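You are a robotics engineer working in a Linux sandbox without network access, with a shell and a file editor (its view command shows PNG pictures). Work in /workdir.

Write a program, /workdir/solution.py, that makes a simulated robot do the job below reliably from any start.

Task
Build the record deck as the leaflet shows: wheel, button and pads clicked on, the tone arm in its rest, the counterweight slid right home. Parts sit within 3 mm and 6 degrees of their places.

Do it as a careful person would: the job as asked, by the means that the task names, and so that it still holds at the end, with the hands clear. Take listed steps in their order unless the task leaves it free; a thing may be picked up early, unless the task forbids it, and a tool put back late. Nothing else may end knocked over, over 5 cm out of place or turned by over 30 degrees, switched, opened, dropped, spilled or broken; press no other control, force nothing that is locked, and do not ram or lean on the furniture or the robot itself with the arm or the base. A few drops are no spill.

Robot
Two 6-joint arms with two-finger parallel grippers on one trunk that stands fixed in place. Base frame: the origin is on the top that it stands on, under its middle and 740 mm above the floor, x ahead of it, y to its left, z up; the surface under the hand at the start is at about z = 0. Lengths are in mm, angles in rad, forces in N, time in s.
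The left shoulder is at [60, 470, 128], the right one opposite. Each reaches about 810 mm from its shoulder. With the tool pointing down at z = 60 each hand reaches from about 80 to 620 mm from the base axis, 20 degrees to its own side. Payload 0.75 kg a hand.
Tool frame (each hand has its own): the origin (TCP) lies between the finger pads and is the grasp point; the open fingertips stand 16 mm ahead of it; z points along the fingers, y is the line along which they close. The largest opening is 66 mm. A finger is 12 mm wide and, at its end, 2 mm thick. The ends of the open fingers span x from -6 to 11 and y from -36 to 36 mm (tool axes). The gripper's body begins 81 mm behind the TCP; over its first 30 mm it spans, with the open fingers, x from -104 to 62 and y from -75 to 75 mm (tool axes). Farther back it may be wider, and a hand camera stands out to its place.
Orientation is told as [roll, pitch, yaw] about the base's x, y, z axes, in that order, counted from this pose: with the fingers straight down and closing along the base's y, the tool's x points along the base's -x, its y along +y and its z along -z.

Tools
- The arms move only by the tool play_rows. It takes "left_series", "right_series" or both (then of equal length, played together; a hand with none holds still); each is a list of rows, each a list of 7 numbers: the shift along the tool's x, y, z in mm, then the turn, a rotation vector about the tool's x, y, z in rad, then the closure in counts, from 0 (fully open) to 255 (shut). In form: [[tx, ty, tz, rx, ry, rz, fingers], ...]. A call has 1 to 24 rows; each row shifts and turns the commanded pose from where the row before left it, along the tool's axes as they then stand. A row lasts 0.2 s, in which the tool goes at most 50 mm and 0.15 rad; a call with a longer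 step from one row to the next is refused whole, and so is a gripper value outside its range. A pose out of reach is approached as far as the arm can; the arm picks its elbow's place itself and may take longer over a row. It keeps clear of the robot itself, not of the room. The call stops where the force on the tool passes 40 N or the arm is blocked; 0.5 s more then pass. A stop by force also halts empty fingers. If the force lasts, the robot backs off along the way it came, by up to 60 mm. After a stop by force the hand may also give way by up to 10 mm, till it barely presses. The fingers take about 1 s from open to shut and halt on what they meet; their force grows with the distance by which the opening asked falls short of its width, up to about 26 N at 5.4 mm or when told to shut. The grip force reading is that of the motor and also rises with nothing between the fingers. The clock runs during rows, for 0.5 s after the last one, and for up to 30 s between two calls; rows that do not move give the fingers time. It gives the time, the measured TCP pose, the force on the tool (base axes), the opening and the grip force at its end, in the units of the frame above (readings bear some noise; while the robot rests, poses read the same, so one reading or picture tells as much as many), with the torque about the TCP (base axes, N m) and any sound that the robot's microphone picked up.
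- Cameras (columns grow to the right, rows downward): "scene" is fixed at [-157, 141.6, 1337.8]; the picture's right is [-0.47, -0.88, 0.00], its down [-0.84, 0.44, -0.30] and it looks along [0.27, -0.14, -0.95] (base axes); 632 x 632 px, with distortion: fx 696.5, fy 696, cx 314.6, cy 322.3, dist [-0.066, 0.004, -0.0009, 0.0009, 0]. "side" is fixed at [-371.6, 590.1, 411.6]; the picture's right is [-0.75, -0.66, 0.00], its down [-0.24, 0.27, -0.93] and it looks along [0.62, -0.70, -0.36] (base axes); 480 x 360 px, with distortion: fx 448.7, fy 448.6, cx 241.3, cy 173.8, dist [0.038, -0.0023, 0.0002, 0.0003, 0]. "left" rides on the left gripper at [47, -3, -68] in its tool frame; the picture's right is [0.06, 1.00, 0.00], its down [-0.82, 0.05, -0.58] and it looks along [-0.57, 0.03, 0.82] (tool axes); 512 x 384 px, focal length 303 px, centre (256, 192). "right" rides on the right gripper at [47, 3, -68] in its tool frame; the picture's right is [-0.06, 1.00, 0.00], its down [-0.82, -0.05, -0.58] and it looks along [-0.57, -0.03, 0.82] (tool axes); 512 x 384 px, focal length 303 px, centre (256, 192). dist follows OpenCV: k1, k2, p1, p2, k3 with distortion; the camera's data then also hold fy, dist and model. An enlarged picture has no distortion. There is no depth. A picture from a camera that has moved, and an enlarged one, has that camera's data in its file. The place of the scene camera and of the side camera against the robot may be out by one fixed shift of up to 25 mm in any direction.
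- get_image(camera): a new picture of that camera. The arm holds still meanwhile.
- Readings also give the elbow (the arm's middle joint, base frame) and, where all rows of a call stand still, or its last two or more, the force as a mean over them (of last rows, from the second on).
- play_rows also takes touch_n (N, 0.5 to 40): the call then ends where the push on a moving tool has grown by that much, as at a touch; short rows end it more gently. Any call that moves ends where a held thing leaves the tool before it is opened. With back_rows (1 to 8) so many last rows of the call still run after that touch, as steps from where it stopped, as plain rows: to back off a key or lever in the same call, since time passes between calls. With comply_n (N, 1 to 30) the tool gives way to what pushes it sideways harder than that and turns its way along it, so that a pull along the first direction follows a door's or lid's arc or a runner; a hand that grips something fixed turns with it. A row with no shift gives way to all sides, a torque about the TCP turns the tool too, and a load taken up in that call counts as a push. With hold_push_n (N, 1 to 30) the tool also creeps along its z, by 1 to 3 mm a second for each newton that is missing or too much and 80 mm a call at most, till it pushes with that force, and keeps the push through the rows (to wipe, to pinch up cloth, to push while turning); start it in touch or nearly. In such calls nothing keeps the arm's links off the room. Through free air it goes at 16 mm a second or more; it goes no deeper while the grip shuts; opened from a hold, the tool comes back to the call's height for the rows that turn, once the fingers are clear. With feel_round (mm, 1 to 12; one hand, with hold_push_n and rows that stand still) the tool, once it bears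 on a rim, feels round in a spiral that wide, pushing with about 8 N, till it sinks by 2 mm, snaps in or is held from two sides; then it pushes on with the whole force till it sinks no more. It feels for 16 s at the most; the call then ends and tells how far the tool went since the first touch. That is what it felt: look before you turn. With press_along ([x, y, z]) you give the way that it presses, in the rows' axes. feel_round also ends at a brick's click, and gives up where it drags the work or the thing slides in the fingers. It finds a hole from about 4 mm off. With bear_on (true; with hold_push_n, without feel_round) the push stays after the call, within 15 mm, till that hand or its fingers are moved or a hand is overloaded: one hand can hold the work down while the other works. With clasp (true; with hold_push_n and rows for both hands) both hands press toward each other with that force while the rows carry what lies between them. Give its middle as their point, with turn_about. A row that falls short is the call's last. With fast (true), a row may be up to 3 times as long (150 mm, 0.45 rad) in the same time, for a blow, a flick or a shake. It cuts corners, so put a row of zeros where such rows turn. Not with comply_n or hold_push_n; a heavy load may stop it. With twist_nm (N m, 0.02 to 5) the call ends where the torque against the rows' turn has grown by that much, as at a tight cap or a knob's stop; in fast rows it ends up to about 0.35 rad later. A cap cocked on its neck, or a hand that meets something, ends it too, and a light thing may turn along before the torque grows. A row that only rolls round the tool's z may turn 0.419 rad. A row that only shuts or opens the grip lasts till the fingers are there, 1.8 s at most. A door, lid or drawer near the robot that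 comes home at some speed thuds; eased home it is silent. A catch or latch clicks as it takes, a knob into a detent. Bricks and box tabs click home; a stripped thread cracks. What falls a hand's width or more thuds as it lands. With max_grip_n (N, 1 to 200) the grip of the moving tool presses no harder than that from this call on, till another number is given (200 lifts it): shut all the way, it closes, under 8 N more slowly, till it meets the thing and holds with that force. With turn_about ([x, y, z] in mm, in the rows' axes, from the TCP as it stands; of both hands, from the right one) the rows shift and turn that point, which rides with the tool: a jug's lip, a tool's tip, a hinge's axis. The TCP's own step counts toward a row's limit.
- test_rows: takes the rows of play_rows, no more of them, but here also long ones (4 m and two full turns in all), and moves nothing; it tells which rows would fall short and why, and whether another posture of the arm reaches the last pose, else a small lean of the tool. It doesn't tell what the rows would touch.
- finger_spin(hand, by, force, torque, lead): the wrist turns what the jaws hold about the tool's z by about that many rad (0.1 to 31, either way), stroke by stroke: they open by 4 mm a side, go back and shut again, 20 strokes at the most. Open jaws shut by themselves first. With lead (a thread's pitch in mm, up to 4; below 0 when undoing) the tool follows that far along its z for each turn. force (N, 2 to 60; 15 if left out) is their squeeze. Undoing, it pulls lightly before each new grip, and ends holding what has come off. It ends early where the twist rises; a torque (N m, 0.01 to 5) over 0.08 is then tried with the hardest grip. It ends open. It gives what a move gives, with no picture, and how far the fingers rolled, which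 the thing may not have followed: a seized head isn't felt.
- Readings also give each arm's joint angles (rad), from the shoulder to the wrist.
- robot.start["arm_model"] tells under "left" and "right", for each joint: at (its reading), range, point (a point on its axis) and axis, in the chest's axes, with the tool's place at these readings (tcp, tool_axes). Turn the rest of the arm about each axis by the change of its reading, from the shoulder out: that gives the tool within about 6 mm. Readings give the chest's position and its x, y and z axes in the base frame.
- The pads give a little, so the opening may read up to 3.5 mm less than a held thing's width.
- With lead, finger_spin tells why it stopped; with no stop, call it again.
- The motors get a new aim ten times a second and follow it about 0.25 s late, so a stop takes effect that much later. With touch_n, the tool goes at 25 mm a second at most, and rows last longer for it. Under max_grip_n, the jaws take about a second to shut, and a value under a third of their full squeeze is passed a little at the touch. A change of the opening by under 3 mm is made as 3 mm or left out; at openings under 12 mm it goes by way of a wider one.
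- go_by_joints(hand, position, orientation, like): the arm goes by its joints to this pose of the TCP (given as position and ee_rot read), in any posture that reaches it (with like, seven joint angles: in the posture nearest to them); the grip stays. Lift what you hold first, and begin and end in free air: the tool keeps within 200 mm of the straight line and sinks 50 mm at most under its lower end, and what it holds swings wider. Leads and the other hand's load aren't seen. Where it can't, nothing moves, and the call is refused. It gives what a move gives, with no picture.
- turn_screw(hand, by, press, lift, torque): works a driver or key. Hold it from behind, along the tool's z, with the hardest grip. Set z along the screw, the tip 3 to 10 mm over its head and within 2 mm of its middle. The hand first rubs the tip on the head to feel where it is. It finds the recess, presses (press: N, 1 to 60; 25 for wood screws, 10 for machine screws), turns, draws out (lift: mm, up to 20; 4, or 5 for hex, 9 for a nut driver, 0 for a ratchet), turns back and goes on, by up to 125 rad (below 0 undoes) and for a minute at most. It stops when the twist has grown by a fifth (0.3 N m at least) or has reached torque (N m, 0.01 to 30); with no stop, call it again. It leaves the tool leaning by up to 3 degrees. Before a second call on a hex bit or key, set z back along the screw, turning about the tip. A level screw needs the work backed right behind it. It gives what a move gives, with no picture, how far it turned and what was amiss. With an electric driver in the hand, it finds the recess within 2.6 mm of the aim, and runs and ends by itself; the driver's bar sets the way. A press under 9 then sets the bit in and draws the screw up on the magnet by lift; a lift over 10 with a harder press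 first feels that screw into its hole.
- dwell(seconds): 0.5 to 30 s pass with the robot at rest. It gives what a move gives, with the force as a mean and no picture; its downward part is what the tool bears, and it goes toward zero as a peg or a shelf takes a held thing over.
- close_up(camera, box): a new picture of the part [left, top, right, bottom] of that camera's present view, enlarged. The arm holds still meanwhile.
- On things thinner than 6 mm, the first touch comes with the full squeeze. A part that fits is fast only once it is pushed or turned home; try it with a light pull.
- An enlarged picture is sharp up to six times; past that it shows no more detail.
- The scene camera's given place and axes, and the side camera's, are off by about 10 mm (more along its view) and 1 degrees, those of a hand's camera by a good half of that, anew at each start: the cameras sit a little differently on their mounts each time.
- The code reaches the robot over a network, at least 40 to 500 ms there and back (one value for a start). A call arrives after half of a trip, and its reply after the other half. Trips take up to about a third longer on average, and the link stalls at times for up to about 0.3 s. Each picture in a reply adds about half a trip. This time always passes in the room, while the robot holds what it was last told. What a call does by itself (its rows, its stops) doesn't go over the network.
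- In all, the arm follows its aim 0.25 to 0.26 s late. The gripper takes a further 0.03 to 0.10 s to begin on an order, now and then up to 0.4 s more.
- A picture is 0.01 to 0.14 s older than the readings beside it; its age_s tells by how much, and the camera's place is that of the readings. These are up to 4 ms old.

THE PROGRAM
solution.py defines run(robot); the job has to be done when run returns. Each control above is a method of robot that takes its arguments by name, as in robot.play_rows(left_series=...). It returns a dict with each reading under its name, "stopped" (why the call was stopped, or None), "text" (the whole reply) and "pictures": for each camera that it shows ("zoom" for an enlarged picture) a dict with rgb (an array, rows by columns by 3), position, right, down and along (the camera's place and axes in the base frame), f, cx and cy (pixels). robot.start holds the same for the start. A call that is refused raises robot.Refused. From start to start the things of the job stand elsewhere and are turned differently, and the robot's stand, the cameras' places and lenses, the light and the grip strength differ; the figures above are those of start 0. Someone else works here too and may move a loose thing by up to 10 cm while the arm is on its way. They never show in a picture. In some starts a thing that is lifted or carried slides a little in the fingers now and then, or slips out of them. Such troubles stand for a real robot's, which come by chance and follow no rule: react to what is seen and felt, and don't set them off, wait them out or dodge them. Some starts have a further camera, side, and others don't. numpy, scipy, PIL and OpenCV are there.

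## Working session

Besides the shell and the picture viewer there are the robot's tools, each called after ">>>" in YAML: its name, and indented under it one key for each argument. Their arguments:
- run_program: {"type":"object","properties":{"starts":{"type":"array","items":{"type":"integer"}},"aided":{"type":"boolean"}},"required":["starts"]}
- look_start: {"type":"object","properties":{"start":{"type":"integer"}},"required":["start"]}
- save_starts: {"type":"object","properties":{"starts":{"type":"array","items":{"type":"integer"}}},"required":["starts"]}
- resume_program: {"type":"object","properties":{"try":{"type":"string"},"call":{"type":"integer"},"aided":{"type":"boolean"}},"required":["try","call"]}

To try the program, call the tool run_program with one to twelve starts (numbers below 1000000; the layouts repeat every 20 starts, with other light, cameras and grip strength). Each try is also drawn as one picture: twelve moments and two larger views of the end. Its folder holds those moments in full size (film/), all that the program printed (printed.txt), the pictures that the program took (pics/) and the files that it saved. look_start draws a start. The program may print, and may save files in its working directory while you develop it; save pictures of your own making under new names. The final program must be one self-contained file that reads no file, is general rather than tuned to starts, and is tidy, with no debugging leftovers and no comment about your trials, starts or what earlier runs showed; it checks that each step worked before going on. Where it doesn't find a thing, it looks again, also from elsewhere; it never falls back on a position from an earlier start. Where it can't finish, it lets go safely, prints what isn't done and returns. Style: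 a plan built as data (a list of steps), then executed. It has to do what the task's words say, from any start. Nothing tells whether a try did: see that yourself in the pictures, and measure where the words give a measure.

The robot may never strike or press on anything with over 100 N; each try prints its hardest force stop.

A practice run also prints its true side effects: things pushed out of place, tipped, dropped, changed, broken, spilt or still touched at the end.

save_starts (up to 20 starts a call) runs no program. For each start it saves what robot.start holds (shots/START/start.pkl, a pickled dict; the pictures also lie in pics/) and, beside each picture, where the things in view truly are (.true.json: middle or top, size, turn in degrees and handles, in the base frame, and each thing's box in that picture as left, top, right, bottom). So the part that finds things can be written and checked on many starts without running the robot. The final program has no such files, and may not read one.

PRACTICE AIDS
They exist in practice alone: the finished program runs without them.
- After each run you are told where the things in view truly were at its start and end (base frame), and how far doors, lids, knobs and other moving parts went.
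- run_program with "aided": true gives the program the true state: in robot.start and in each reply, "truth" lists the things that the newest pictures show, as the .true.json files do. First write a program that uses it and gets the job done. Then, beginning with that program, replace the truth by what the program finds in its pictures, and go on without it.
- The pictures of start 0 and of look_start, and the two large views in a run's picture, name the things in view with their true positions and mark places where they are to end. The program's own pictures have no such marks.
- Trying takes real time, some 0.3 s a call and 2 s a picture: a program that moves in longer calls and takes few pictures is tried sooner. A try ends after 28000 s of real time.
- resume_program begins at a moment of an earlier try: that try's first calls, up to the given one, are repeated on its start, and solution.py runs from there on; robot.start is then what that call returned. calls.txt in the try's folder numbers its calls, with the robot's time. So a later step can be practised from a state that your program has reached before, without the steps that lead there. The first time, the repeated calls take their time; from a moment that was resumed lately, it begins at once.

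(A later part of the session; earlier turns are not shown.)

>>> run_program:
  starts: [0,13]
  aided: true

```text
start 0: the program crashed; ended at 21 s after 16 calls; force stops 0; side effects: none; picture: runs/029_start0/film.png
truly, at the start (base frame, mm): brass bearing middle [186.0, -220.0, 24.0], turned -107.0 degrees; platter spindle middle [419.0, -274.0, 45.0], turned -104.0 degrees; spoked platter middle [340.0, 250.0, 31.0], turned -90.0 degrees; arm pillar middle [434.0, -340.0, 44.0], turned 39.0 degrees; arm rest middle [395.0, -235.0, 44.0], turned -90.0 degrees; silver tone arm middle [306.0, -375.0, 30.0], turned -90.0 degrees; counterweight middle [357.0, -269.0, 19.0], turned 109.0 degrees; drive wheel middle [131.0, -294.0, 12.0], turned 165.0 degrees; cream start button middle [322.0, -310.0, 17.0], turned -84.0 degrees; red record pad middle [151.0, 316.0, 10.0], turned 73.0 degrees; red record pad middle [42.0, 289.0, 6.0], turned -117.0 degrees; red record pad middle [204.0, 147.0, 14.0], turned -2.0 degrees; record deck plinth middle [270.0, -30.0, 26.0], turned -90.0 degrees; leaflet middle [562.0, 11.0, 133.0], turned -90.0 degrees; parts board middle [300.0, -310.0, 17.0], turned -90.0 degrees; parts board middle [300.0, 250.0, 14.0], turned -90.0 degrees
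truly, at the end (base frame, mm): brass bearing middle [186.0, -220.0, 24.0], turned -107.0 degrees; platter spindle middle [419.0, -274.0, 45.0], turned -104.0 degrees; spoked platter middle [340.0, 250.0, 31.0], turned -90.0 degrees; arm pillar middle [434.0, -340.0, 44.0], turned 39.0 degrees; arm rest middle [395.0, -235.0, 44.0], turned -90.0 degrees; silver tone arm middle [306.0, -375.0, 30.0], turned -90.0 degrees; counterweight middle [357.0, -269.0, 19.0], turned 109.0 degrees; drive wheel middle [131.0, -294.0, 12.0], turned 165.0 degrees; cream start button middle [322.0, -310.0, 17.0], turned -84.0 degrees; red record pad middle [151.0, 316.0, 10.0], turned 73.0 degrees; red record pad middle [42.0, 289.0, 6.0], turned -117.0 degrees; red record pad middle [204.0, 147.0, 14.0], turned -2.0 degrees; record deck plinth middle [270.0, -30.0, 26.0], turned -90.0 degrees; parts board middle [300.0, 250.0, 14.0], turned -90.0 degrees; leaflet middle [562.0, 11.0, 133.0], turned -90.0 degrees; parts board middle [300.0, -310.0, 17.0], turned -90.0 degrees
Traceback (most recent call last):
  File "solution.py", line 1628, in run
    try: experiment(robot)
         ~~~~~~~~~~^^^^^^^
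  File "solution.py", line 1697, in experiment
    cal,_=calibrate(shop.hands,P); del _FITS[:]; shop.W=cal.plinth@inv(P)
          ~~~~~~~~~^^^^^^^^^^^^^^
  File "solution.py", line 1667, in calibrate
    say('cal',m)
    ~~~^^^^^^^^^
  File "solution.py", line 1563, in say
    def say(*a): print(' '*_D[0]+' '.join(str(x) for x in a),file=_LOG)
                 ~~~~~^^^^^^^^^^^^^^^^^^^^^^^^^^^^^^^^^^^^^^^^^^^^^^^^^
TypeError: print() got an unexpected keyword argument 'file'

During handling of the above exception, another exception occurred:

Traceback (most recent call last):
  File "solution.py", line 1629, in run
    except Exception: say(traceback.format_exc()); print('FAILED',traceback.format_exc()[-300:])
                      ~~~^^^^^^^^^^^^^^^^^^^^^^^^
  File "solution.py", line 1563, in say
    def say(*a): print(' '*_D[0]+' '.join(str(x) for x in a),file=_LOG)
                 ~~~~~^^^^^^^^^^^^^^^^^^^^^^^^^^^^^^^^^^^^^^^^^^^^^^^^^
TypeError: print() got an unexpected keyword argument 'file'

start 13: the program crashed; ended at 0 s after 0 calls; force stops 0; side effects: none; picture: runs/029_start13/film.png
truly, at the start (base frame, mm): brass bearing middle [208.0, -161.0, 24.0], turned -78.0 degrees; platter spindle middle [418.0, -245.0, 45.0], turned 21.0 degrees; spoked platter middle [340.0, 300.0, 31.0], turned -90.0 degrees; arm pillar middle [328.0, -165.0, 44.0], turned -56.0 degrees; arm rest middle [402.0, -200.0, 44.0], turned -92.0 degrees; silver tone arm middle [309.0, -337.0, 30.0], turned -92.0 degrees; counterweight middle [341.0, -263.0, 19.0], turned 139.0 degrees; drive wheel middle [138.0, -209.0, 12.0], turned -30.0 degrees; cream start button middle [285.0, -266.0, 17.0], turned -92.0 degrees; red record pad middle [222.0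, 314.0, 14.0], turned 32.0 degrees; red record pad middle [165.0, 298.0, 14.0], turned 93.0 degrees; red record pad middle [164.0, 229.0, 14.0], turned -27.0 degrees; record deck plinth middle [270.0, 20.0, 26.0], turned -90.0 degrees; parts board middle [305.0, -272.0, 17.0], turned -92.0 degrees; leaflet middle [564.0, 29.0, 133.0], turned -90.0 degrees; parts board middle [300.0, 300.0, 14.0], turned -90.0 degrees
truly, at the end (base frame, mm): brass bearing middle [208.0, -161.0, 24.0], turned -78.0 degrees; platter spindle middle [418.0, -245.0, 45.0], turned 21.0 degrees; spoked platter middle [340.0, 300.0, 31.0], turned -90.0 degrees; arm pillar middle [328.0, -165.0, 44.0], turned -56.0 degrees; arm rest middle [402.0, -200.0, 44.0], turned -92.0 degrees; silver tone arm middle [309.0, -337.0, 30.0], turned -92.0 degrees; counterweight middle [341.0, -263.0, 19.0], turned 139.0 degrees; drive wheel middle [138.0, -209.0, 12.0], turned -30.0 degrees; cream start button middle [285.0, -266.0, 17.0], turned -92.0 degrees; red record pad middle [222.0, 314.0, 14.0], turned 32.0 degrees; red record pad middle [165.0, 298.0, 14.0], turned 93.0 degrees; red record pad middle [164.0, 229.0, 14.0], turned -27.0 degrees; record deck plinth middle [270.0, 20.0, 26.0], turned -90.0 degrees; parts board middle [305.0, -272.0, 17.0], turned -92.0 degrees; leaflet middle [564.0, 29.0, 133.0], turned -90.0 degrees; parts board middle [300.0, 300.0, 14.0], turned -90.0 degrees
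Traceback (most recent call last):
  File "solution.py", line 1643, in go
    try: hand.transit(q,relief)
         ~~~~~~~~~~~~^^^^^^^^^^
  File "solution.py", line 817, in transit
    raise Setback(f"the {self.name} arm has no clear way")
<run_path>.Setback: the left arm has no clear way

During handling of the above exception, another exception occurred:

Traceback (most recent call last):
  File "solution.py", line 1628, in run
    try: experiment(robot)
         ~~~~~~~~~~^^^^^^^
  File "solution.py", line 1697, in experiment
    cal,_=calibrate(shop.hands,P); del _FITS[:]; shop.W=cal.plinth@inv(P)
          ~~~~~~~~~^^^^^^^^^^^^^^
  File "solution.py", line 1654, in calibrate
    for h in hands: go(h,PARK[h.name],relief)
                    ~~^^^^^^^^^^^^^^^^^^^^^^^
  File "solution.py", line 1644, in go
    except Setback as e: say('cannot go',e); return False
                         ~~~^^^^^^^^^^^^^^^
  File "solution.py", line 1563, in say
    def say(*a): print(' '*_D[0]+' '.join(str(x) for x in a),file=_LOG)
                 ~~~~~^^^^^^^^^^^^^^^^^^^^^^^^^^^^^^^^^^^^^^^^^^^^^^^^^
TypeError: print() got an unexpected keyword argument 'file'

During handling of the above exception, another exception occurred:

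Traceback (most recent call last):
  File "solution.py", line 1629, in run
    except Exception: say(traceback.format_exc()); print('FAILED',traceback.format_exc()[-300:])
                      ~~~^^^^^^^^^^^^^^^^^^^^^^^^
  File "solution.py", line 1563, in say
    def say(*a): print(' '*_D[0]+' '.join(str(x) for x in a),file=_LOG)
                 ~~~~~^^^^^^^^^^^^^^^^^^^^^^^^^^^^^^^^^^^^^^^^^^^^^^^^^
TypeError: print() got an unexpected keyword argument 'file'
```

```bash
cd /workdir && wc -l src/*.py dev/*.py && cat dev/trace.py && cat dev/aid.py && cat dev/cfg.json
```

```text
     9 src/00_head.py
    74 src/10_geometry.py
   135 src/20_shapes.py
   210 src/30_views.py
    85 src/40_kinematics.py
    88 src/50_parts.py
   102 src/55_bench.py
   286 src/60_hand.py
   198 src/70_grasps.py
    23 src/75_plan.py
    47 src/80_shop.py
   244 src/85_work.py
    77 dev/aid.py
    11 dev/cal0.py
    38 dev/calib1.py
    14 dev/calib3.py
    15 dev/calib4.py
    34 dev/calib5.py
     9 dev/calls.py
    15 dev/exp1.py
    20 dev/exp2.py
    20 dev/exp3.py
    20 dev/exp4.py
    17 dev/exp5.py
    19 dev/exp6.py
    10 dev/exp7.py
    10 dev/exp8.py
    18 dev/exp9.py
   146 dev/exp_common.py
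    31 dev/finger1.py
    19 dev/finger2.py
    10 dev/fric1.py
    11 dev/fric2.py
    83 dev/lib.py
    28 dev/parts1.py
    45 dev/parts2.py
    39 dev/parts3.py
    17 dev/plan1.py
     8 dev/plinth0.py
    19 dev/plinth1.py
    13 dev/t1.py
     5 dev/t2.py
    11 dev/tips.py
    74 dev/trace.py
    29 dev/world.py
    10 dev/zero.py
  2446 total
# dev only: logging, snapshots, checkpoints
import pickle, time, os, sys, traceback, json
np.set_printoptions(precision=1,suppress=True,linewidth=200)
U6=np.array([1,1,1,DEG,DEG,DEG])
_LOG=open('log.txt','w',buffering=1); _D=[0]; _R=[None]; _FITS=[]; _N=[0]
CFG=json.load(open('/workdir/dev/cfg.json'))
def say(*a): print(' '*_D[0]+' '.join(str(x) for x in a),file=_LOG)
def fmt(v): return '('+' '.join('%.1f'%x for x in v)+')'
class Spy:
    def __init__(s,robot): s.r=robot; s.start=robot.start; s.Refused=robot.Refused; s.n=0; s.log=[]; s.truth={}; s.clock=0; _R[0]=s
    def __getattr__(s,name):
        f=getattr(s.r,name)
        def call(**kw):
            r=f(**kw); s.n+=1; s.clock=r.get('clock',s.clock)
            s.log.append((name,kw,{k:v for k,v in r.items() if k not in('pictures',)}))
            extra=' '.join(l for l in r['text'].split('\n') if not l.startswith(('left_','right_','chest','clock','left joints','right joints','truth','stops so far'))).strip()
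            if extra and name not in('get_image','close_up'): say('#',s.n,name,'|',extra[:300])
            return r
        return call
_fit=fit
def fit(shape,T,views,*a,**k):
    r=_fit(shape,T,views,*a,**k); _FITS.append((shape,T,views,r)); return r
def snap(v,items,tag,hidden=None):
    im=np.clip(255*(v.rgb[:,:,::-1]/255)**.75,0,255).astype(np.uint8).copy()
    for shape,T in items:
        for p in seen_edges(shape,T,v,.5)[1]: x,y=np.round(p).astype(int); im[y,x]=(255,0,255)
    _N[0]+=1; n='v%03d_%s'%(_N[0],tag.replace(' ','')); cv2.putText(im,n,(4,14),0,.5,(0,255,255),1); cv2.imwrite(n+'.jpg',im)
    if CFG.get('pkl'): pickle.dump((tag,v.rgb.astype(np.uint8),v.f,v.centre,v.camera,v.covered,[T for _,T in items],getattr(v,'tool',None)),open(n+'.pkl','wb'))
def traced(cls,name,post=None,shot=False):
    f=getattr(cls,name)
    def g(self,*a,**k):
        n0=len(_FITS); r=None; err=''
        _D[0]+=1
        try: r=f(self,*a,**k); return r
        except Setback as e: err='!! '+str(e)[:80]; raise
        finally:
            _D[0]-=1; extra=''
            if shot and len(_FITS)>n0:
                k_=[i for i,x in enumerate(_FITS[n0:]) if x[3] is r]; sh,T0,vs,(T,s,ev,_)=_FITS[n0+k_[0]] if k_ else max(_FITS[n0:],key=lambda x:x[3][2]); extra='s%.2f%s d%s'%(s,' h%d'%k_[0] if k_ else '',fmt(difference(T,_FITS[n0][1])/U6))
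                tag=getattr(getattr(self,'part',None) or a[0],'name','')
                for v in vs: snap(v,[(sh,T)],tag+'_'+name)
                extra+=' v%d'%_N[0]; del _FITS[n0:]
            try: p=post(self,r,*a,**k) if post else ''
            except Exception as e: p='(post %s)'%e
            say(name,'#%d'%_R[0].n,extra,p,err)
    setattr(cls,name,g)
def _end(h,goal): return fmt(apply(inv(goal),h.held[:3,3]))+' rot'+fmt(turn_of(inv(goal)@h.held)/DEG)
def _F(h): return 'F'+fmt(h.reply[h.name+'_ft_force'])
traced(Shop,'confirm',shot=True); traced(Shop,'refit',shot=True)
traced(Fitter,'inspect',lambda s,r,h,**k:'open %.1f'%h.opening,shot=True)
traced(Fitter,'standing_out',lambda s,r,h:str(r if r is None else round(r,1)),shot=True)
traced(Fitter,'take',lambda s,r,c:'%s cost %.1f lean %.0f w%.0f op%.0f short%d tool%s'%(c.hand.name,c.cost,angle_between(c.grasp.tool[:3,2],-Z)/DEG,c.grasp.width,c.take.opening,c.leave.short,fmt(c.grasp.tool[:3,3])))
traced(Fitter,'set_down'); traced(Fitter,'press')
traced(Fitter,'slip_on',lambda s,r,h,g:'%s %s %s'%(r,_path(h,h.load_pose,g),_F(h)))
_E=[]; _ease=Hand.ease
def _ease2(s,change,loose,rows=6,bend=0.):
    try: _ease(s,change,loose,rows,bend)
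    finally: _E.append((s.tool,float(norm(np.linalg.pinv(s.levers(s.tool[:3,3])[:3].T)@(bend*STIFFNESS)))*1e3))
Hand.ease=_ease2
def _path(s,rider,goal):
    o=' '.join(fmt(apply(inv(goal),(T@rider)[:3,3]))+('%.0f'%F if F else '') for T,F in _E); del _E[:]; return o
traced(Hand,'settle',lambda s,r,rider,g,*a:_path(s,rider,g))
traced(Hand,'drive',lambda s,r,rider,g,*a:_path(s,rider,g)+' '+_F(s))
_let=Fitter.let_go
def _let_go(s,h,o): say('let go at',_end(h,s.seat),_F(h)); _let(s,h,o)
Fitter.let_go=_let_go
def checkpoint(shop,tag):
    st=dict(things={k:t.T for k,t in shop.bench.items()},seated=shop.bench.seated,hands=[{k:getattr(h,k) for k in('flaws','told_mount','aim','closure','trim')} for h in shop.hands],call=_R[0].n+CFG.get('base',0))
    pickle.dump(st,open('ck_%s.pkl'%tag.replace(' ',''),'wb')); say('== CHECKPOINT',tag,'call',st['call'],'clock',_R[0].clock)
def run(robot):
    robot=Spy(robot); t0=time.time()
    try: experiment(robot)
    except Exception: say(traceback.format_exc()); print('FAILED',traceback.format_exc()[-300:])
    pickle.dump(robot.log,open('calls.pkl','wb')); say('calls',robot.n,'real',time.time()-t0,'cpu',time.process_time())
def view_pose(hand,target,yaw,lean,dist):
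    R=turn(Z*yaw)@turn(-Y*lean)@TOOL_DOWN; C=R@hand.told_mount[:3,:4]
    return pose(np.array(target)-C[:,2]*dist-C[:,3],R)
def azimuth(hand,p): d=np.array(p)-SHOULDER[hand.name]; return math.atan2(d[1],d[0])
PARK={'left':pose((330,560,260),TOOL_DOWN),'right':pose((330,-560,260),TOOL_DOWN)}
def fixtures(P):
    return [Thing('post',Shape(turned((32,600))),pose()),Thing('leaflet',Shape(*[block((194+16*k,-270,0),(386,270,44*(k+1))) for k in range(6)]),shifted(P,-Z*38))]+[Thing('base',Shape(turned((105,25),(70,90))),pose(SHOULDER[n]*(1,1,0))) for n in SHOULDER]
def go(hand,T,relief):
    q=hand.posture(T)
    if q is None: return False
    try: hand.transit(q,relief)
    except Setback as e: say('cannot go',e); return False
    return True
def fit_fingers(hand,v):
    keep=v.covered; v.covered=0*keep; sh=finger_ends(hand.opening); best=[]
    for d in(-6,0,6):
        F=slide(sh,shifted(v.tool,v.camera[:3,2]*d),v,10,0.7); best.append(fit(sh,F,[v],spread(4,.015),2.5,0.5))
    v.covered=keep
    return max(best,key=lambda b:b[1])
def calibrate(hands,plinth):
    cal=Calibration(hands,plinth); relief=Relief(fixtures(plinth)+[Thing('all',Shape(block((-200,-480,0),(290,480,85))),shifted(plinth,-Z*38))])
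    for h in hands: go(h,PARK[h.name],relief)
    for h in hands:
        side=1 if h.name=='left' else -1
        for k,(off,yaw,lean,dist) in enumerate((((0,30),0,0,280),((-10,60),50,-5,250),((0,30),-50,0,260),((10,-30),0,25,300),((0,90),20,-15,260),((0,-40),-10,5,250))):
            tgt=apply(plinth,(off[0],off[1]*side,0)); T=view_pose(h,tgt,azimuth(h,tgt)+yaw*DEG,lean*DEG,dist)
            if not go(h,T,relief): continue
            v=h.look()
            if k in(0,4):
                F,s,_,inf=fit_fingers(h,v)
                cal.add(h,v,F,inf,spread(.2,1.5*DEG),True); pass
                if k==0: cal.solve(); v.tool=h.tool_at(v.q); v.camera=v.tool@h.mount(); v.covered*=0; v.cover(fingers(h.opening),v.tool)
            P=slide(PLINTH,cal.plinth,v,45,3); P,s,_,inf=fit(PLINTH,P,[v],spread(15,.06),10,2); P,s,_,inf=fit(PLINTH,P,[v],spread(15,.06),1.5,1)
            if s>.25: cal.add(h,v,P,inf,spread(.15,.04*DEG)); m=cal.solve()
        say('cal',m)
        go(h,PARK[h.name],relief)
    return cal,relief
def restore(robot,path):
    st=pickle.load(open(path,'rb')); robot.start=dict(robot.start); robot.start['pictures']=pickle.load(open('/workdir/shots/0/start.pkl','rb'))['pictures']
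    shop=Shop(robot); shapes={k:t.shape for k,t in true_things(load_truth(0)).items()}
    for k,T in st['things'].items(): shop.bench.add(k,shapes[k],T)
    shop.bench.seated=st['seated']
    for h,d in zip(shop.hands,st['hands']): h.__dict__.update(d)
    CFG['base']=st['call']; return shop
def orient(shop,t):
    k=t.name
    if abs(t.T[2,2])<.999 and k!='weight':
        h=shop.hands[int(t.T[1,3]<shop.bench['plinth'].T[1,3]+60)]; c=t.corners.mean(0); h.set_opening(66); shop.go(h,view_pose(h,c,azimuth(h,c),-15*DEG,190)); v=h.look(around(t.corners,12)); m=apply(t.T,kind_of(k).middle)
        fs=[]
        for a in(0,180,90,270):
          for dz in (-4,0,4):
            T=slide(t.shape,nudged(t.T,np.r_[0,0,dz,0,0,a*DEG],m),v,8,.7); fs.append(fit(t.shape,T,[v],spread(3,3*DEG,5*DEG,rise=3),3,.6,about=m))
        t.T,s,*_=max(fs,key=lambda f:f.evidence); say('lying',k,round(s,2),'low %.1f'%t.corners[:,2].min()); snap(v,[(t.shape,t.T)],'lying'); del _FITS[:]
def locate(shop,part):
    for h in shop.hands: shop.park(h)
    th=true_things(shop.robot.get_image(camera='scene')['truth'],shop.W); c=[t for k,t in th.items() if k.rstrip(' 123')==part.name.rstrip(' 123')]
    c=[t for t in c if all(norm(t.corners.mean(0)-o.corners.mean(0))>8 for o in shop.bench.others(part))]
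    if not c: raise Setback('not found')
    part.T=min(c,key=lambda t:norm(t.T[:3,3]-part.T[:3,3])).T; say('located',part.name,part.T[:3,3]); orient(shop,part)
Shop.locate=locate
_print=print
def print(*a): say('PRINT',*a); _print(*a)
def experiment(robot):
    shop=Shop(robot); tr=robot.start['truth']; p=[t for t in tr if 'plinth' in t['name']][0]['centre']; P=pose((p[0],p[1],38))
    cal,_=calibrate(shop.hands,P); del _FITS[:]; shop.W=cal.plinth@inv(P)
    th=true_things(tr,shop.W); shop.bench.update(th)
    todo=[s for s in PLAN if s.part not in CFG.get('skip',())]
    for s in todo: orient(shop,th[s.part])
    for step in todo:
        if step.onto!='plinth' and step.onto not in shop.bench.seated: continue
        say('==',step.part,'clock',robot.clock)
        f=Fitter(shop,step)
        if not f.run(CFG.get('attempts',2)):
            try: f.recover(False)
            except Setback as e: say('recover failed',e)
    for h in shop.hands: shop.park(h)
    print('seated',list(shop.bench.seated))
{"pkl":1}
```

```bash
cd /workdir && cat src/00_head.py src/10_geometry.py src/20_shapes.py src/30_views.py
```

```text
import collections
import functools
import itertools
import math
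import re

import cv2
import numpy as np
from scipy.spatial.transform import Rotation
# ---------------------------------------------------------------- geometry

X, Y, Z = np.eye(3)
DEG = math.pi / 180


def unit(v):
    v = np.asarray(v, float)
    return v / (np.linalg.norm(v, axis=-1, keepdims=True) + 1e-12)


def norm(v):
    return float(np.linalg.norm(v))


def turn(vector):
    """The rotation matrix of a rotation vector."""
    return cv2.Rodrigues(np.asarray(vector, float))[0]


def turn_of(rotation):
    return Rotation.from_matrix(rotation[:3, :3]).as_rotvec()


def angle_between(a, b):
    return math.acos(float(np.clip(unit(a) @ unit(b), -1, 1)))


def swing(a, b):
    """The shortest rotation that takes direction a to direction b."""
    axis = np.cross(a, b)
    if norm(axis) < 1e-9:
        axis = np.cross(a, X if abs(unit(a)[0]) < 0.9 else Y)
    return turn(unit(axis) * angle_between(a, b))


def wrap(angle, period=2 * math.pi):
    return (angle + period / 2) % period - period / 2


def pose(position=(0, 0, 0), rotation=None):
    T = np.eye(4)
    T[:3, 3] = position
    if rotation is not None:
        T[:3, :3] = rotation
    return T


def inv(T):
    return pose(-T[:3, :3].T @ T[:3, 3], T[:3, :3].T)


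def apply(T, points):
    return np.asarray(points, float) @ T[:3, :3].T + T[:3, 3]


def shifted(T, shift):
    return pose(T[:3, 3] + shift, T[:3, :3])


def nudged(T, step, about=None):
    """T shifted by step[:3] and turned by step[3:] about a point, all in the outer frame."""
    about = T[:3, 3] if about is None else about
    R = turn(step[3:])
    return pose(about + step[:3] + R @ (T[:3, 3] - about), R @ T[:3, :3])


def difference(A, B):
    """The step that nudges B onto A."""
    return np.r_[A[:3, 3] - B[:3, 3], turn_of(A[:3, :3] @ B[:3, :3].T)]


def heading(T):
    return math.atan2(T[1, 0], T[0, 0])
# ---------------------------------------------------------------- solids and their outlines

class Lathe:
    """A turned solid about its z axis: an outer profile of (radius, z), and rims of its bore."""

    def __init__(self, profile, rims=(), bore=0.0, place=None, paint=None):
        self.profile = np.array(profile, float)
        self.rims = np.unique(np.array(list(profile) + list(rims), float), axis=0)
        self.bore = bore
        self.place = np.eye(4) if place is None else place
        self.back = inv(self.place)
        self.paint = paint

    def depth(self, points):
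        """How far points lie inside (below zero: outside)."""
        p = apply(self.back, points)
        r, z = np.hypot(p[..., 0], p[..., 1]), p[..., 2]
        radii, heights = self.profile.T
        radial = np.interp(z, heights + 1e-6 * np.arange(len(heights)), radii) - r
        if self.bore:
            radial = np.minimum(radial, r - self.bore)
        return np.minimum(radial, np.minimum(z - heights[0], heights[-1] - z))

    def outline(self, eye, step):
        points, tangents = [], []
        for r, z in self.rims:
            n = max(12, int(2 * math.pi * r / step))
            a = (np.arange(n) + 0.5) * 2 * math.pi / n
            points.append(np.c_[r * np.cos(a), r * np.sin(a), np.full(n, z)])
            tangents.append(np.c_[-np.sin(a), np.cos(a), np.zeros(n)])
        e = apply(self.back, eye)
        for (r0, z0), (r1, z1) in zip(self.profile, self.profile[1:]):
            if z1 - z0 < 1.5 or abs(r1 - r0) > 1e-6 or math.hypot(e[0], e[1]) < 1.05 * r0:
                continue
            n = max(2, int((z1 - z0) / step))
            z = z0 + (np.arange(n) + 0.5) * (z1 - z0) / n
            for side in (-1, 1):
                a = math.atan2(e[1], e[0]) + side * math.acos(r0 / math.hypot(e[0], e[1]))
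                points.append(np.c_[np.full(n, r0 * math.cos(a)), np.full(n, r0 * math.sin(a)), z])
                tangents.append(np.tile(Z, (n, 1)))
        return apply(self.place, np.vstack(points)), np.vstack(tangents) @ self.place[:3, :3].T

    def pieces(self):
        """The corners of convex pieces that make up the solid."""
        a = np.linspace(0, 2 * math.pi, 25)
        circle = np.c_[np.cos(a), np.sin(a), np.zeros(25)]
        for (r0, z0), (r1, z1) in zip(self.profile, self.profile[1:]):
            rims = np.array([r * circle + z * Z for r, z in ((r0, z0), (r1, z1), (self.bore, z0), (self.bore, z1))])
            for sector in [rims[:, k:k + 2] for k in range(24)] if self.bore > 20 else [rims[:2]] if z1 > z0 else []:
                yield apply(self.place, sector.reshape(-1, 3))

    def skin(self, step):
        """Points all over the surface, with their normals."""
        points, normals = [], []
        closed = np.vstack([[self.bore, self.profile[0, 1]], self.profile, [self.bore, self.profile[-1, 1]]])
        for p, q in zip(closed, closed[1:]):
            if norm(q - p) < 1e-6:
                continue
            along = unit(q - p)
            m = max(1, round(norm(q - p) / step))
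            for r, z in p + np.outer((np.arange(m) + 0.5) / m, q - p):
                a = np.linspace(0, 2 * math.pi, max(4, int(2 * math.pi * r / step)), endpoint=False)
                points.append(np.c_[r * np.cos(a), r * np.sin(a), np.full(len(a), z)])
                normals.append(np.c_[along[1] * np.cos(a), along[1] * np.sin(a), np.full(len(a), -along[0])])
        return apply(self.place, np.vstack(points)), np.vstack(normals) @ self.place[:3, :3].T


class Prism:
    """A convex solid with eight corners, ordered like those of a box (z slowest, y fastest)."""

    FACES = ((0, 1, 3, 2), (4, 5, 7, 6), (0, 1, 5, 4), (2, 3, 7, 6), (0, 2, 6, 4), (1, 3, 7, 5))

    def __init__(self, corners, place=None, paint=None):
        self.corners = apply(np.eye(4) if place is None else place, corners)
        self.faces = self.corners[np.array(self.FACES)]
        normals = unit(np.cross(self.faces[:, 2] - self.faces[:, 0], self.faces[:, 3] - self.faces[:, 1]))
        outward = self.faces.mean(axis=1) - self.corners.mean(axis=0)
        self.normals = normals * np.sign((normals * outward).sum(axis=1))[:, None]
        self.levels = np.einsum("fi,fci->fc", self.normals, self.faces).max(axis=1)
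        self.paint = paint

    def depth(self, points):
        return (self.levels - points @ self.normals.T).min(axis=-1)

    def outline(self, eye, step):
        points, tangents = [], []
        for i, j in itertools.combinations(range(8), 2):
            if i ^ j in (1, 2, 4):
                edge = self.corners[j] - self.corners[i]
                n = max(2, min(60, int(norm(edge) / step)))
                points.append(self.corners[i] + np.outer((np.arange(n) + 0.5) / n, edge))
                tangents.append(np.tile(unit(edge), (n, 1)))
        return np.vstack(points), np.vstack(tangents)

    def pieces(self):
        yield self.corners

    def skin(self, step):
        points, normals = [], []
        for (a, b, c, d), normal in zip(self.faces, self.normals):
            u, v = (np.linspace(0, 1, 2 + int(norm(e) / step))[:, None] for e in (b - a, d - a))
            near, far = a + u * (b - a), d + u * (c - d)
            points.append((near[:, None] + v * (far - near)[:, None]).reshape(-1, 3))
            normals.append(np.tile(normal, (len(points[-1]), 1)))
        return np.vstack(points), np.vstack(normals)


def block(low, high, **more):
    xs, ys, zs = zip(low, high)
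    return Prism([(x, y, z) for z in zs for x in xs for y in ys], **more)


class Shape:
    """A rigid thing made of solids."""

    RAY = np.r_[0.4, 0.8, 1.4, 2.2, 3.2, np.arange(4.5, 30, 2), np.arange(31, 90, 4)]

    def __init__(self, *solids):
        self.solids = solids
        self.corners = np.vstack([piece for s in solids for piece in s.pieces()])

    def depth(self, points):
        return np.max([s.depth(points) for s in self.solids], axis=0)

    def hides(self, points, eye, reach=1.0):
        """Which points the shape hides from the eye."""
        rays = points[:, None] + unit(eye - points)[:, None] * (reach * self.RAY)[:, None]
        return (self.depth(rays) > 0.06).any(axis=1)

    def outline(self, eye, step):
        """Points and tangents of the edges that are seen from the eye."""
        parts = [s.outline(eye, step) for s in self.solids]
        points, tangents = (np.vstack(p) for p in zip(*parts))
        seen = ~self.hides(points, eye) & (self.depth(points) < 0.06)
        return points[seen], tangents[seen]
# ---------------------------------------------------------------- pictures and edge fitting

class View:
    """One undistorted picture with the pose of its camera (x right, y down, z along)."""

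    def __init__(self, picture, camera=None):
        self.rgb = np.asarray(picture["rgb"], np.float32)
        self.f, self.centre = float(picture["f"]), np.array([picture["cx"], picture["cy"]]) - 0.5
        axes = Rotation.from_matrix(np.c_[picture["right"], picture["down"], picture["along"]]).as_matrix()
        self.told = pose(picture["position"], axes)
        self.camera = self.told if camera is None else camera
        self.size = np.array(self.rgb.shape[1::-1])
        self.covered = np.zeros(self.rgb.shape[:2], np.uint8)
        self.blurs = {}

    @property
    def eye(self):
        return self.camera[:3, 3]

    def pixels(self, points):
        p = apply(inv(self.camera), points)
        return self.centre + self.f * p[..., :2] / np.maximum(p[..., 2:], 1.0)

    def on_level(self, pixels, z):
        """Where the rays through some pixels meet the level z."""
        flat = (np.asarray(pixels, float) - self.centre) / self.f
        rays = np.concatenate([flat, np.ones_like(flat[..., :1])], axis=-1) @ self.camera[:3, :3].T
        return self.eye + rays * (z - self.eye[2]) / rays[..., 2:]

    def shows(self, pixels, margin=2):
        inside = ((pixels > margin) & (pixels < self.size - 1 - margin)).all(axis=-1)
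        at = np.clip(np.round(pixels), 0, self.size - 1).astype(int)
        return inside & (self.covered[at[..., 1], at[..., 0]] == 0)

    def cover(self, shape, T):
        """Marks the part of the picture that a shape (with a little margin) fills."""
        for solid in shape.solids:
            for corners in solid.pieces():
                hull = cv2.convexHull(np.round(np.clip(self.pixels(apply(T, corners)), -9999, 9999)).astype(np.int32))
                cv2.fillConvexPoly(self.covered, hull, 1)
                cv2.polylines(self.covered, [hull], True, 1, max(1, round(self.f / 50)))

    def box_round(self, pixels):
        """A box for an enlarged picture that holds these pixels."""
        low, high = np.clip(pixels.min(axis=0), 0, self.size), np.clip(pixels.max(axis=0), 0, self.size)
        size = self.size * np.clip(((high - low) / self.size).max(), 1 / 6, 1)
        corner = np.clip((low + high - size) / 2, 0, self.size - size)
        return [int(round(v)) for v in (*corner, *(corner + size))]

    def colours(self, pixels, blur=0.8):
        if blur not in self.blurs:
            self.blurs[blur] = cv2.GaussianBlur(self.rgb, (0, 0), blur)
        grid = np.asarray(pixels, np.float32).reshape(len(pixels), -1, 2)
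        found = cv2.remap(self.blurs[blur], grid, None, cv2.INTER_LINEAR, borderMode=cv2.BORDER_REPLICATE)
        return found.reshape(*np.shape(pixels)[:-1], 3)

    def trace(self, points, tangents):
        """Pixels and unit normals of edge points, and which of them the picture shows."""
        pixels = self.pixels(points)
        along = self.pixels(points + 0.05 * tangents) - pixels
        scale = 0.05 * self.f / np.linalg.norm(points - self.eye, axis=1)
        keep = self.shows(pixels) & (np.linalg.norm(along, axis=1) > 0.2 * scale)
        return pixels, unit(along)[:, ::-1] * (1, -1), keep

    def slopes(self, pixels, normals, reach):
        """Offsets along each normal, and the edge strength (0 to 1) at each of them."""
        pitch = max(0.5, reach / 16)
        blur = 0.8 if pitch < 1 else 1.5 if pitch < 2 else 3.0
        offsets = np.arange(-round(reach / pitch) - 2, round(reach / pitch) + 3) * pitch
        line = pixels[:, None] + offsets[:, None] * normals[:, None]
        side = normals[:, None, ::-1] * (2 * blur, -2 * blur)
        colour = sum(self.colours(line + k * side, blur) for k in (-1, 0, 1)) / 3
        slope = np.linalg.norm(colour[:, 2:] - colour[:, :-2], axis=2) * blur / (2 * pitch)
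        slope *= self.shows(line[:, 1:-1], 1)
        return offsets[1:-1], slope


def edge_peaks(view, pixels, normals, reach):
    """The places (sub-pixel) and strengths of the edges that cross each normal."""
    offsets, slope = view.slopes(pixels, normals, reach)
    left, mid, right = slope[:, :-2], slope[:, 1:-1], slope[:, 2:]
    peak = (mid >= left) & (mid > right) & (left > 0) & (right > 0)
    shift = 0.5 * (left - right) / np.minimum(left - 2 * mid + right, -1e-6)
    places = offsets[1:-1] + np.where(peak, shift, 0) * (offsets[1] - offsets[0])
    strength = np.maximum(mid - 1.0, 0)
    return places, np.where(peak, strength / (strength + 6.0), 0)


def edge_rows(view, points, normals, about):
    """How the pixels of points move along their normals under a step about a point."""
    p = apply(inv(view.camera), points)
    pull = np.c_[normals, -(normals * p[:, :2]).sum(axis=1) / p[:, 2]] * view.f / p[:, 2:]
    pull = pull @ view.camera[:3, :3].T
    return np.c_[pull, np.cross(points - about, pull)]


def seen_edges(shape, T, view, step, hidden=None):
    points, tangents = shape.outline(apply(inv(T), view.eye), step)
    points, tangents = apply(T, points), tangents @ T[:3, :3].T
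    pixels, normals, keep = view.trace(points, tangents)
    if hidden is not None and keep.any():
        keep[keep] = ~hidden(points[keep], view.eye)
    return points[keep], pixels[keep], normals[keep]


Fit = collections.namedtuple("Fit", "T support evidence information")


def fit(shape, T, views, slack, reach, step=1.0, hidden=None, about=None):
    """Moves a shape from pose T onto the edges in some views.

    slack is the 6 x 6 covariance of the step (shift, turn about the point `about`), and
    reach is how far off, in mm, the edges may lie at first. Gives the pose, the edges' mean support
    (0 to 1), the length of those that are seen less of those that are missed, and the information
    matrix that they gave. Edges that lie in the dark aren't missed.
    """
    start, stiffness = T, np.linalg.inv(slack)
    centre = apply(inv(T), T[:3, 3] if about is None else about)
    finest = min(norm(T[:3, 3] - v.eye) / v.f for v in views)
    rounds = max(2, int(math.log(max(reach / (2.5 * finest), 1)) / math.log(1.7)) + 3)
    for level in range(rounds):
        about, measured, light = apply(T, centre), [], []
        for view in views:
            points, pixels, normals = seen_edges(shape, T, view, step, hidden)
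            if len(points) < 6:
                continue
            width = max(2.5, reach / 1.7 ** level * view.f / np.median(np.linalg.norm(points - view.eye, axis=1)))
            measured.append((edge_rows(view, points, normals, about), width,
                             *edge_peaks(view, pixels, normals, 1.5 * width)))
            light.append(view.colours(pixels, 3.0).max(axis=1))
        if not measured:
            return Fit(start, 0.0, 0.0, np.zeros((6, 6)))
        drift = np.r_[about - apply(start, centre), turn_of(T[:3, :3] @ start[:3, :3].T)]
        move = np.zeros(6)
        for spread in (0.6, 0.5, 0.4, 0.33):
            information, gain, scores = np.zeros((6, 6)), np.zeros(6), []
            for rows, width, places, strength in measured:
                sigma = spread * width
                weight = strength * np.exp(-0.5 * ((places - (rows @ move)[:, None]) / sigma) ** 2)
                scores.append(weight.max(axis=1))
                total = weight.sum(axis=1)
                target = (weight * places).sum(axis=1) / (total + 1e-9)
                trust = scores[-1] / (scores[-1] + 0.25) / (4 * sigma ** 2)
                information += rows.T @ (rows * trust[:, None])
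                gain += rows.T @ (trust * target)
            move = np.linalg.solve(information + stiffness, gain - stiffness @ drift)
        T, scores = nudged(T, move, about), np.concatenate(scores)
    lit = np.maximum(np.clip((np.concatenate(light) - 15) / 30, 0.05, 1), scores)
    return Fit(T, float(scores.sum() / lit.sum()), step * float((scores - 0.25 * lit).sum()), information)


def spread(shift, tilt, spin=None, axis=Z, rise=None):
    """A covariance for a step: shift in mm (rise: along the axis), tilt and spin about the axis in rad."""
    along = np.outer(axis, axis)
    across = np.eye(3) - along
    C = np.zeros((6, 6))
    C[:3, :3] = shift ** 2 * across + (shift if rise is None else rise) ** 2 * along
    C[3:, 3:] = tilt ** 2 * across + (tilt if spin is None else spin) ** 2 * along
    return C


class EdgeMap:
    """Edge strength by direction, in a picture shrunk to some pixels per mm."""

    BINS = 12

    def __init__(self, view, shrink):
        self.view, self.shrink = view, min(1.0, shrink)
        size = np.round(view.size * self.shrink).astype(int)
        self.factor = size / view.size
        small = cv2.GaussianBlur(cv2.resize(view.rgb, size, interpolation=cv2.INTER_AREA), (0, 0), 0.7)
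        gx, gy = (cv2.Scharr(small, cv2.CV_32F, *d) / 32 for d in ((1, 0), (0, 1)))
        xx, yy, xy = (gx * gx).sum(axis=2), (gy * gy).sum(axis=2), (gx * gy).sum(axis=2)
        slope, direction = np.sqrt(xx + yy), 0.5 * np.arctan2(2 * xy, xx - yy)
        slope = np.maximum(slope - np.maximum(1.0, 0.6 * cv2.blur(slope, (7, 7))), 0)
        strength = slope / (slope + 3.0)
        covered = cv2.resize(view.covered, size, interpolation=cv2.INTER_NEAREST) > 0
        self.maps = []
        for k in range(self.BINS):
            fitting = (strength * np.cos(direction - k * math.pi / self.BINS) ** 8).astype(np.float32)
            fitting = cv2.GaussianBlur(cv2.dilate(fitting, np.ones((2, 2))), (0, 0), 0.7)
            fitting[covered] = 0.15
            self.maps.append(fitting)

    def best_shifts(self, pixels, normals, reach, count=1):
        """The picture shifts within reach (pixels) that lay these edges best on the picture's."""
        r = max(1, int(reach * self.shrink))
        height, width = self.maps[0].shape
        total = np.zeros((2 * r + 1, 2 * r + 1), np.float32)
        bins = np.round(np.arctan2(normals[:, 1], normals[:, 0]) / math.pi * self.BINS).astype(int) % self.BINS
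        for (x, y), k in zip(np.round((pixels + 0.5) * self.factor).astype(int), bins):
            x0, x1, y0, y1 = max(0, x - r), min(width, x + r + 1), max(0, y - r), min(height, y + r + 1)
            if x0 < x1 and y0 < y1:
                total[y0 - y + r:y1 - y + r, x0 - x + r:x1 - x + r] += self.maps[k][y0:y1, x0:x1]
        found = []
        for _ in range(count):
            y, x = np.unravel_index(total.argmax(), total.shape)
            found.append((float(total[y, x]) / max(1, len(pixels)), np.array([x - r, y - r]) / self.factor))
            total[max(0, y - 4):y + 5, max(0, x - 4):x + 5] = 0
        return found


def slide(shape, T, view, reach, step=1.5, hidden=None):
    """Pose T, shifted across the view by up to reach mm to where the shape's edges match best."""
    points, pixels, normals = seen_edges(shape, T, view, step, hidden)
    if len(points) < 6:
        return T
    scale = view.f / float(np.median(apply(inv(view.camera), points)[:, 2]))
    _, shift = EdgeMap(view, 1.5 / step / scale).best_shifts(pixels, normals, reach * scale)[0]
    return shifted(T, view.camera[:3, :2] @ shift / scale)
```

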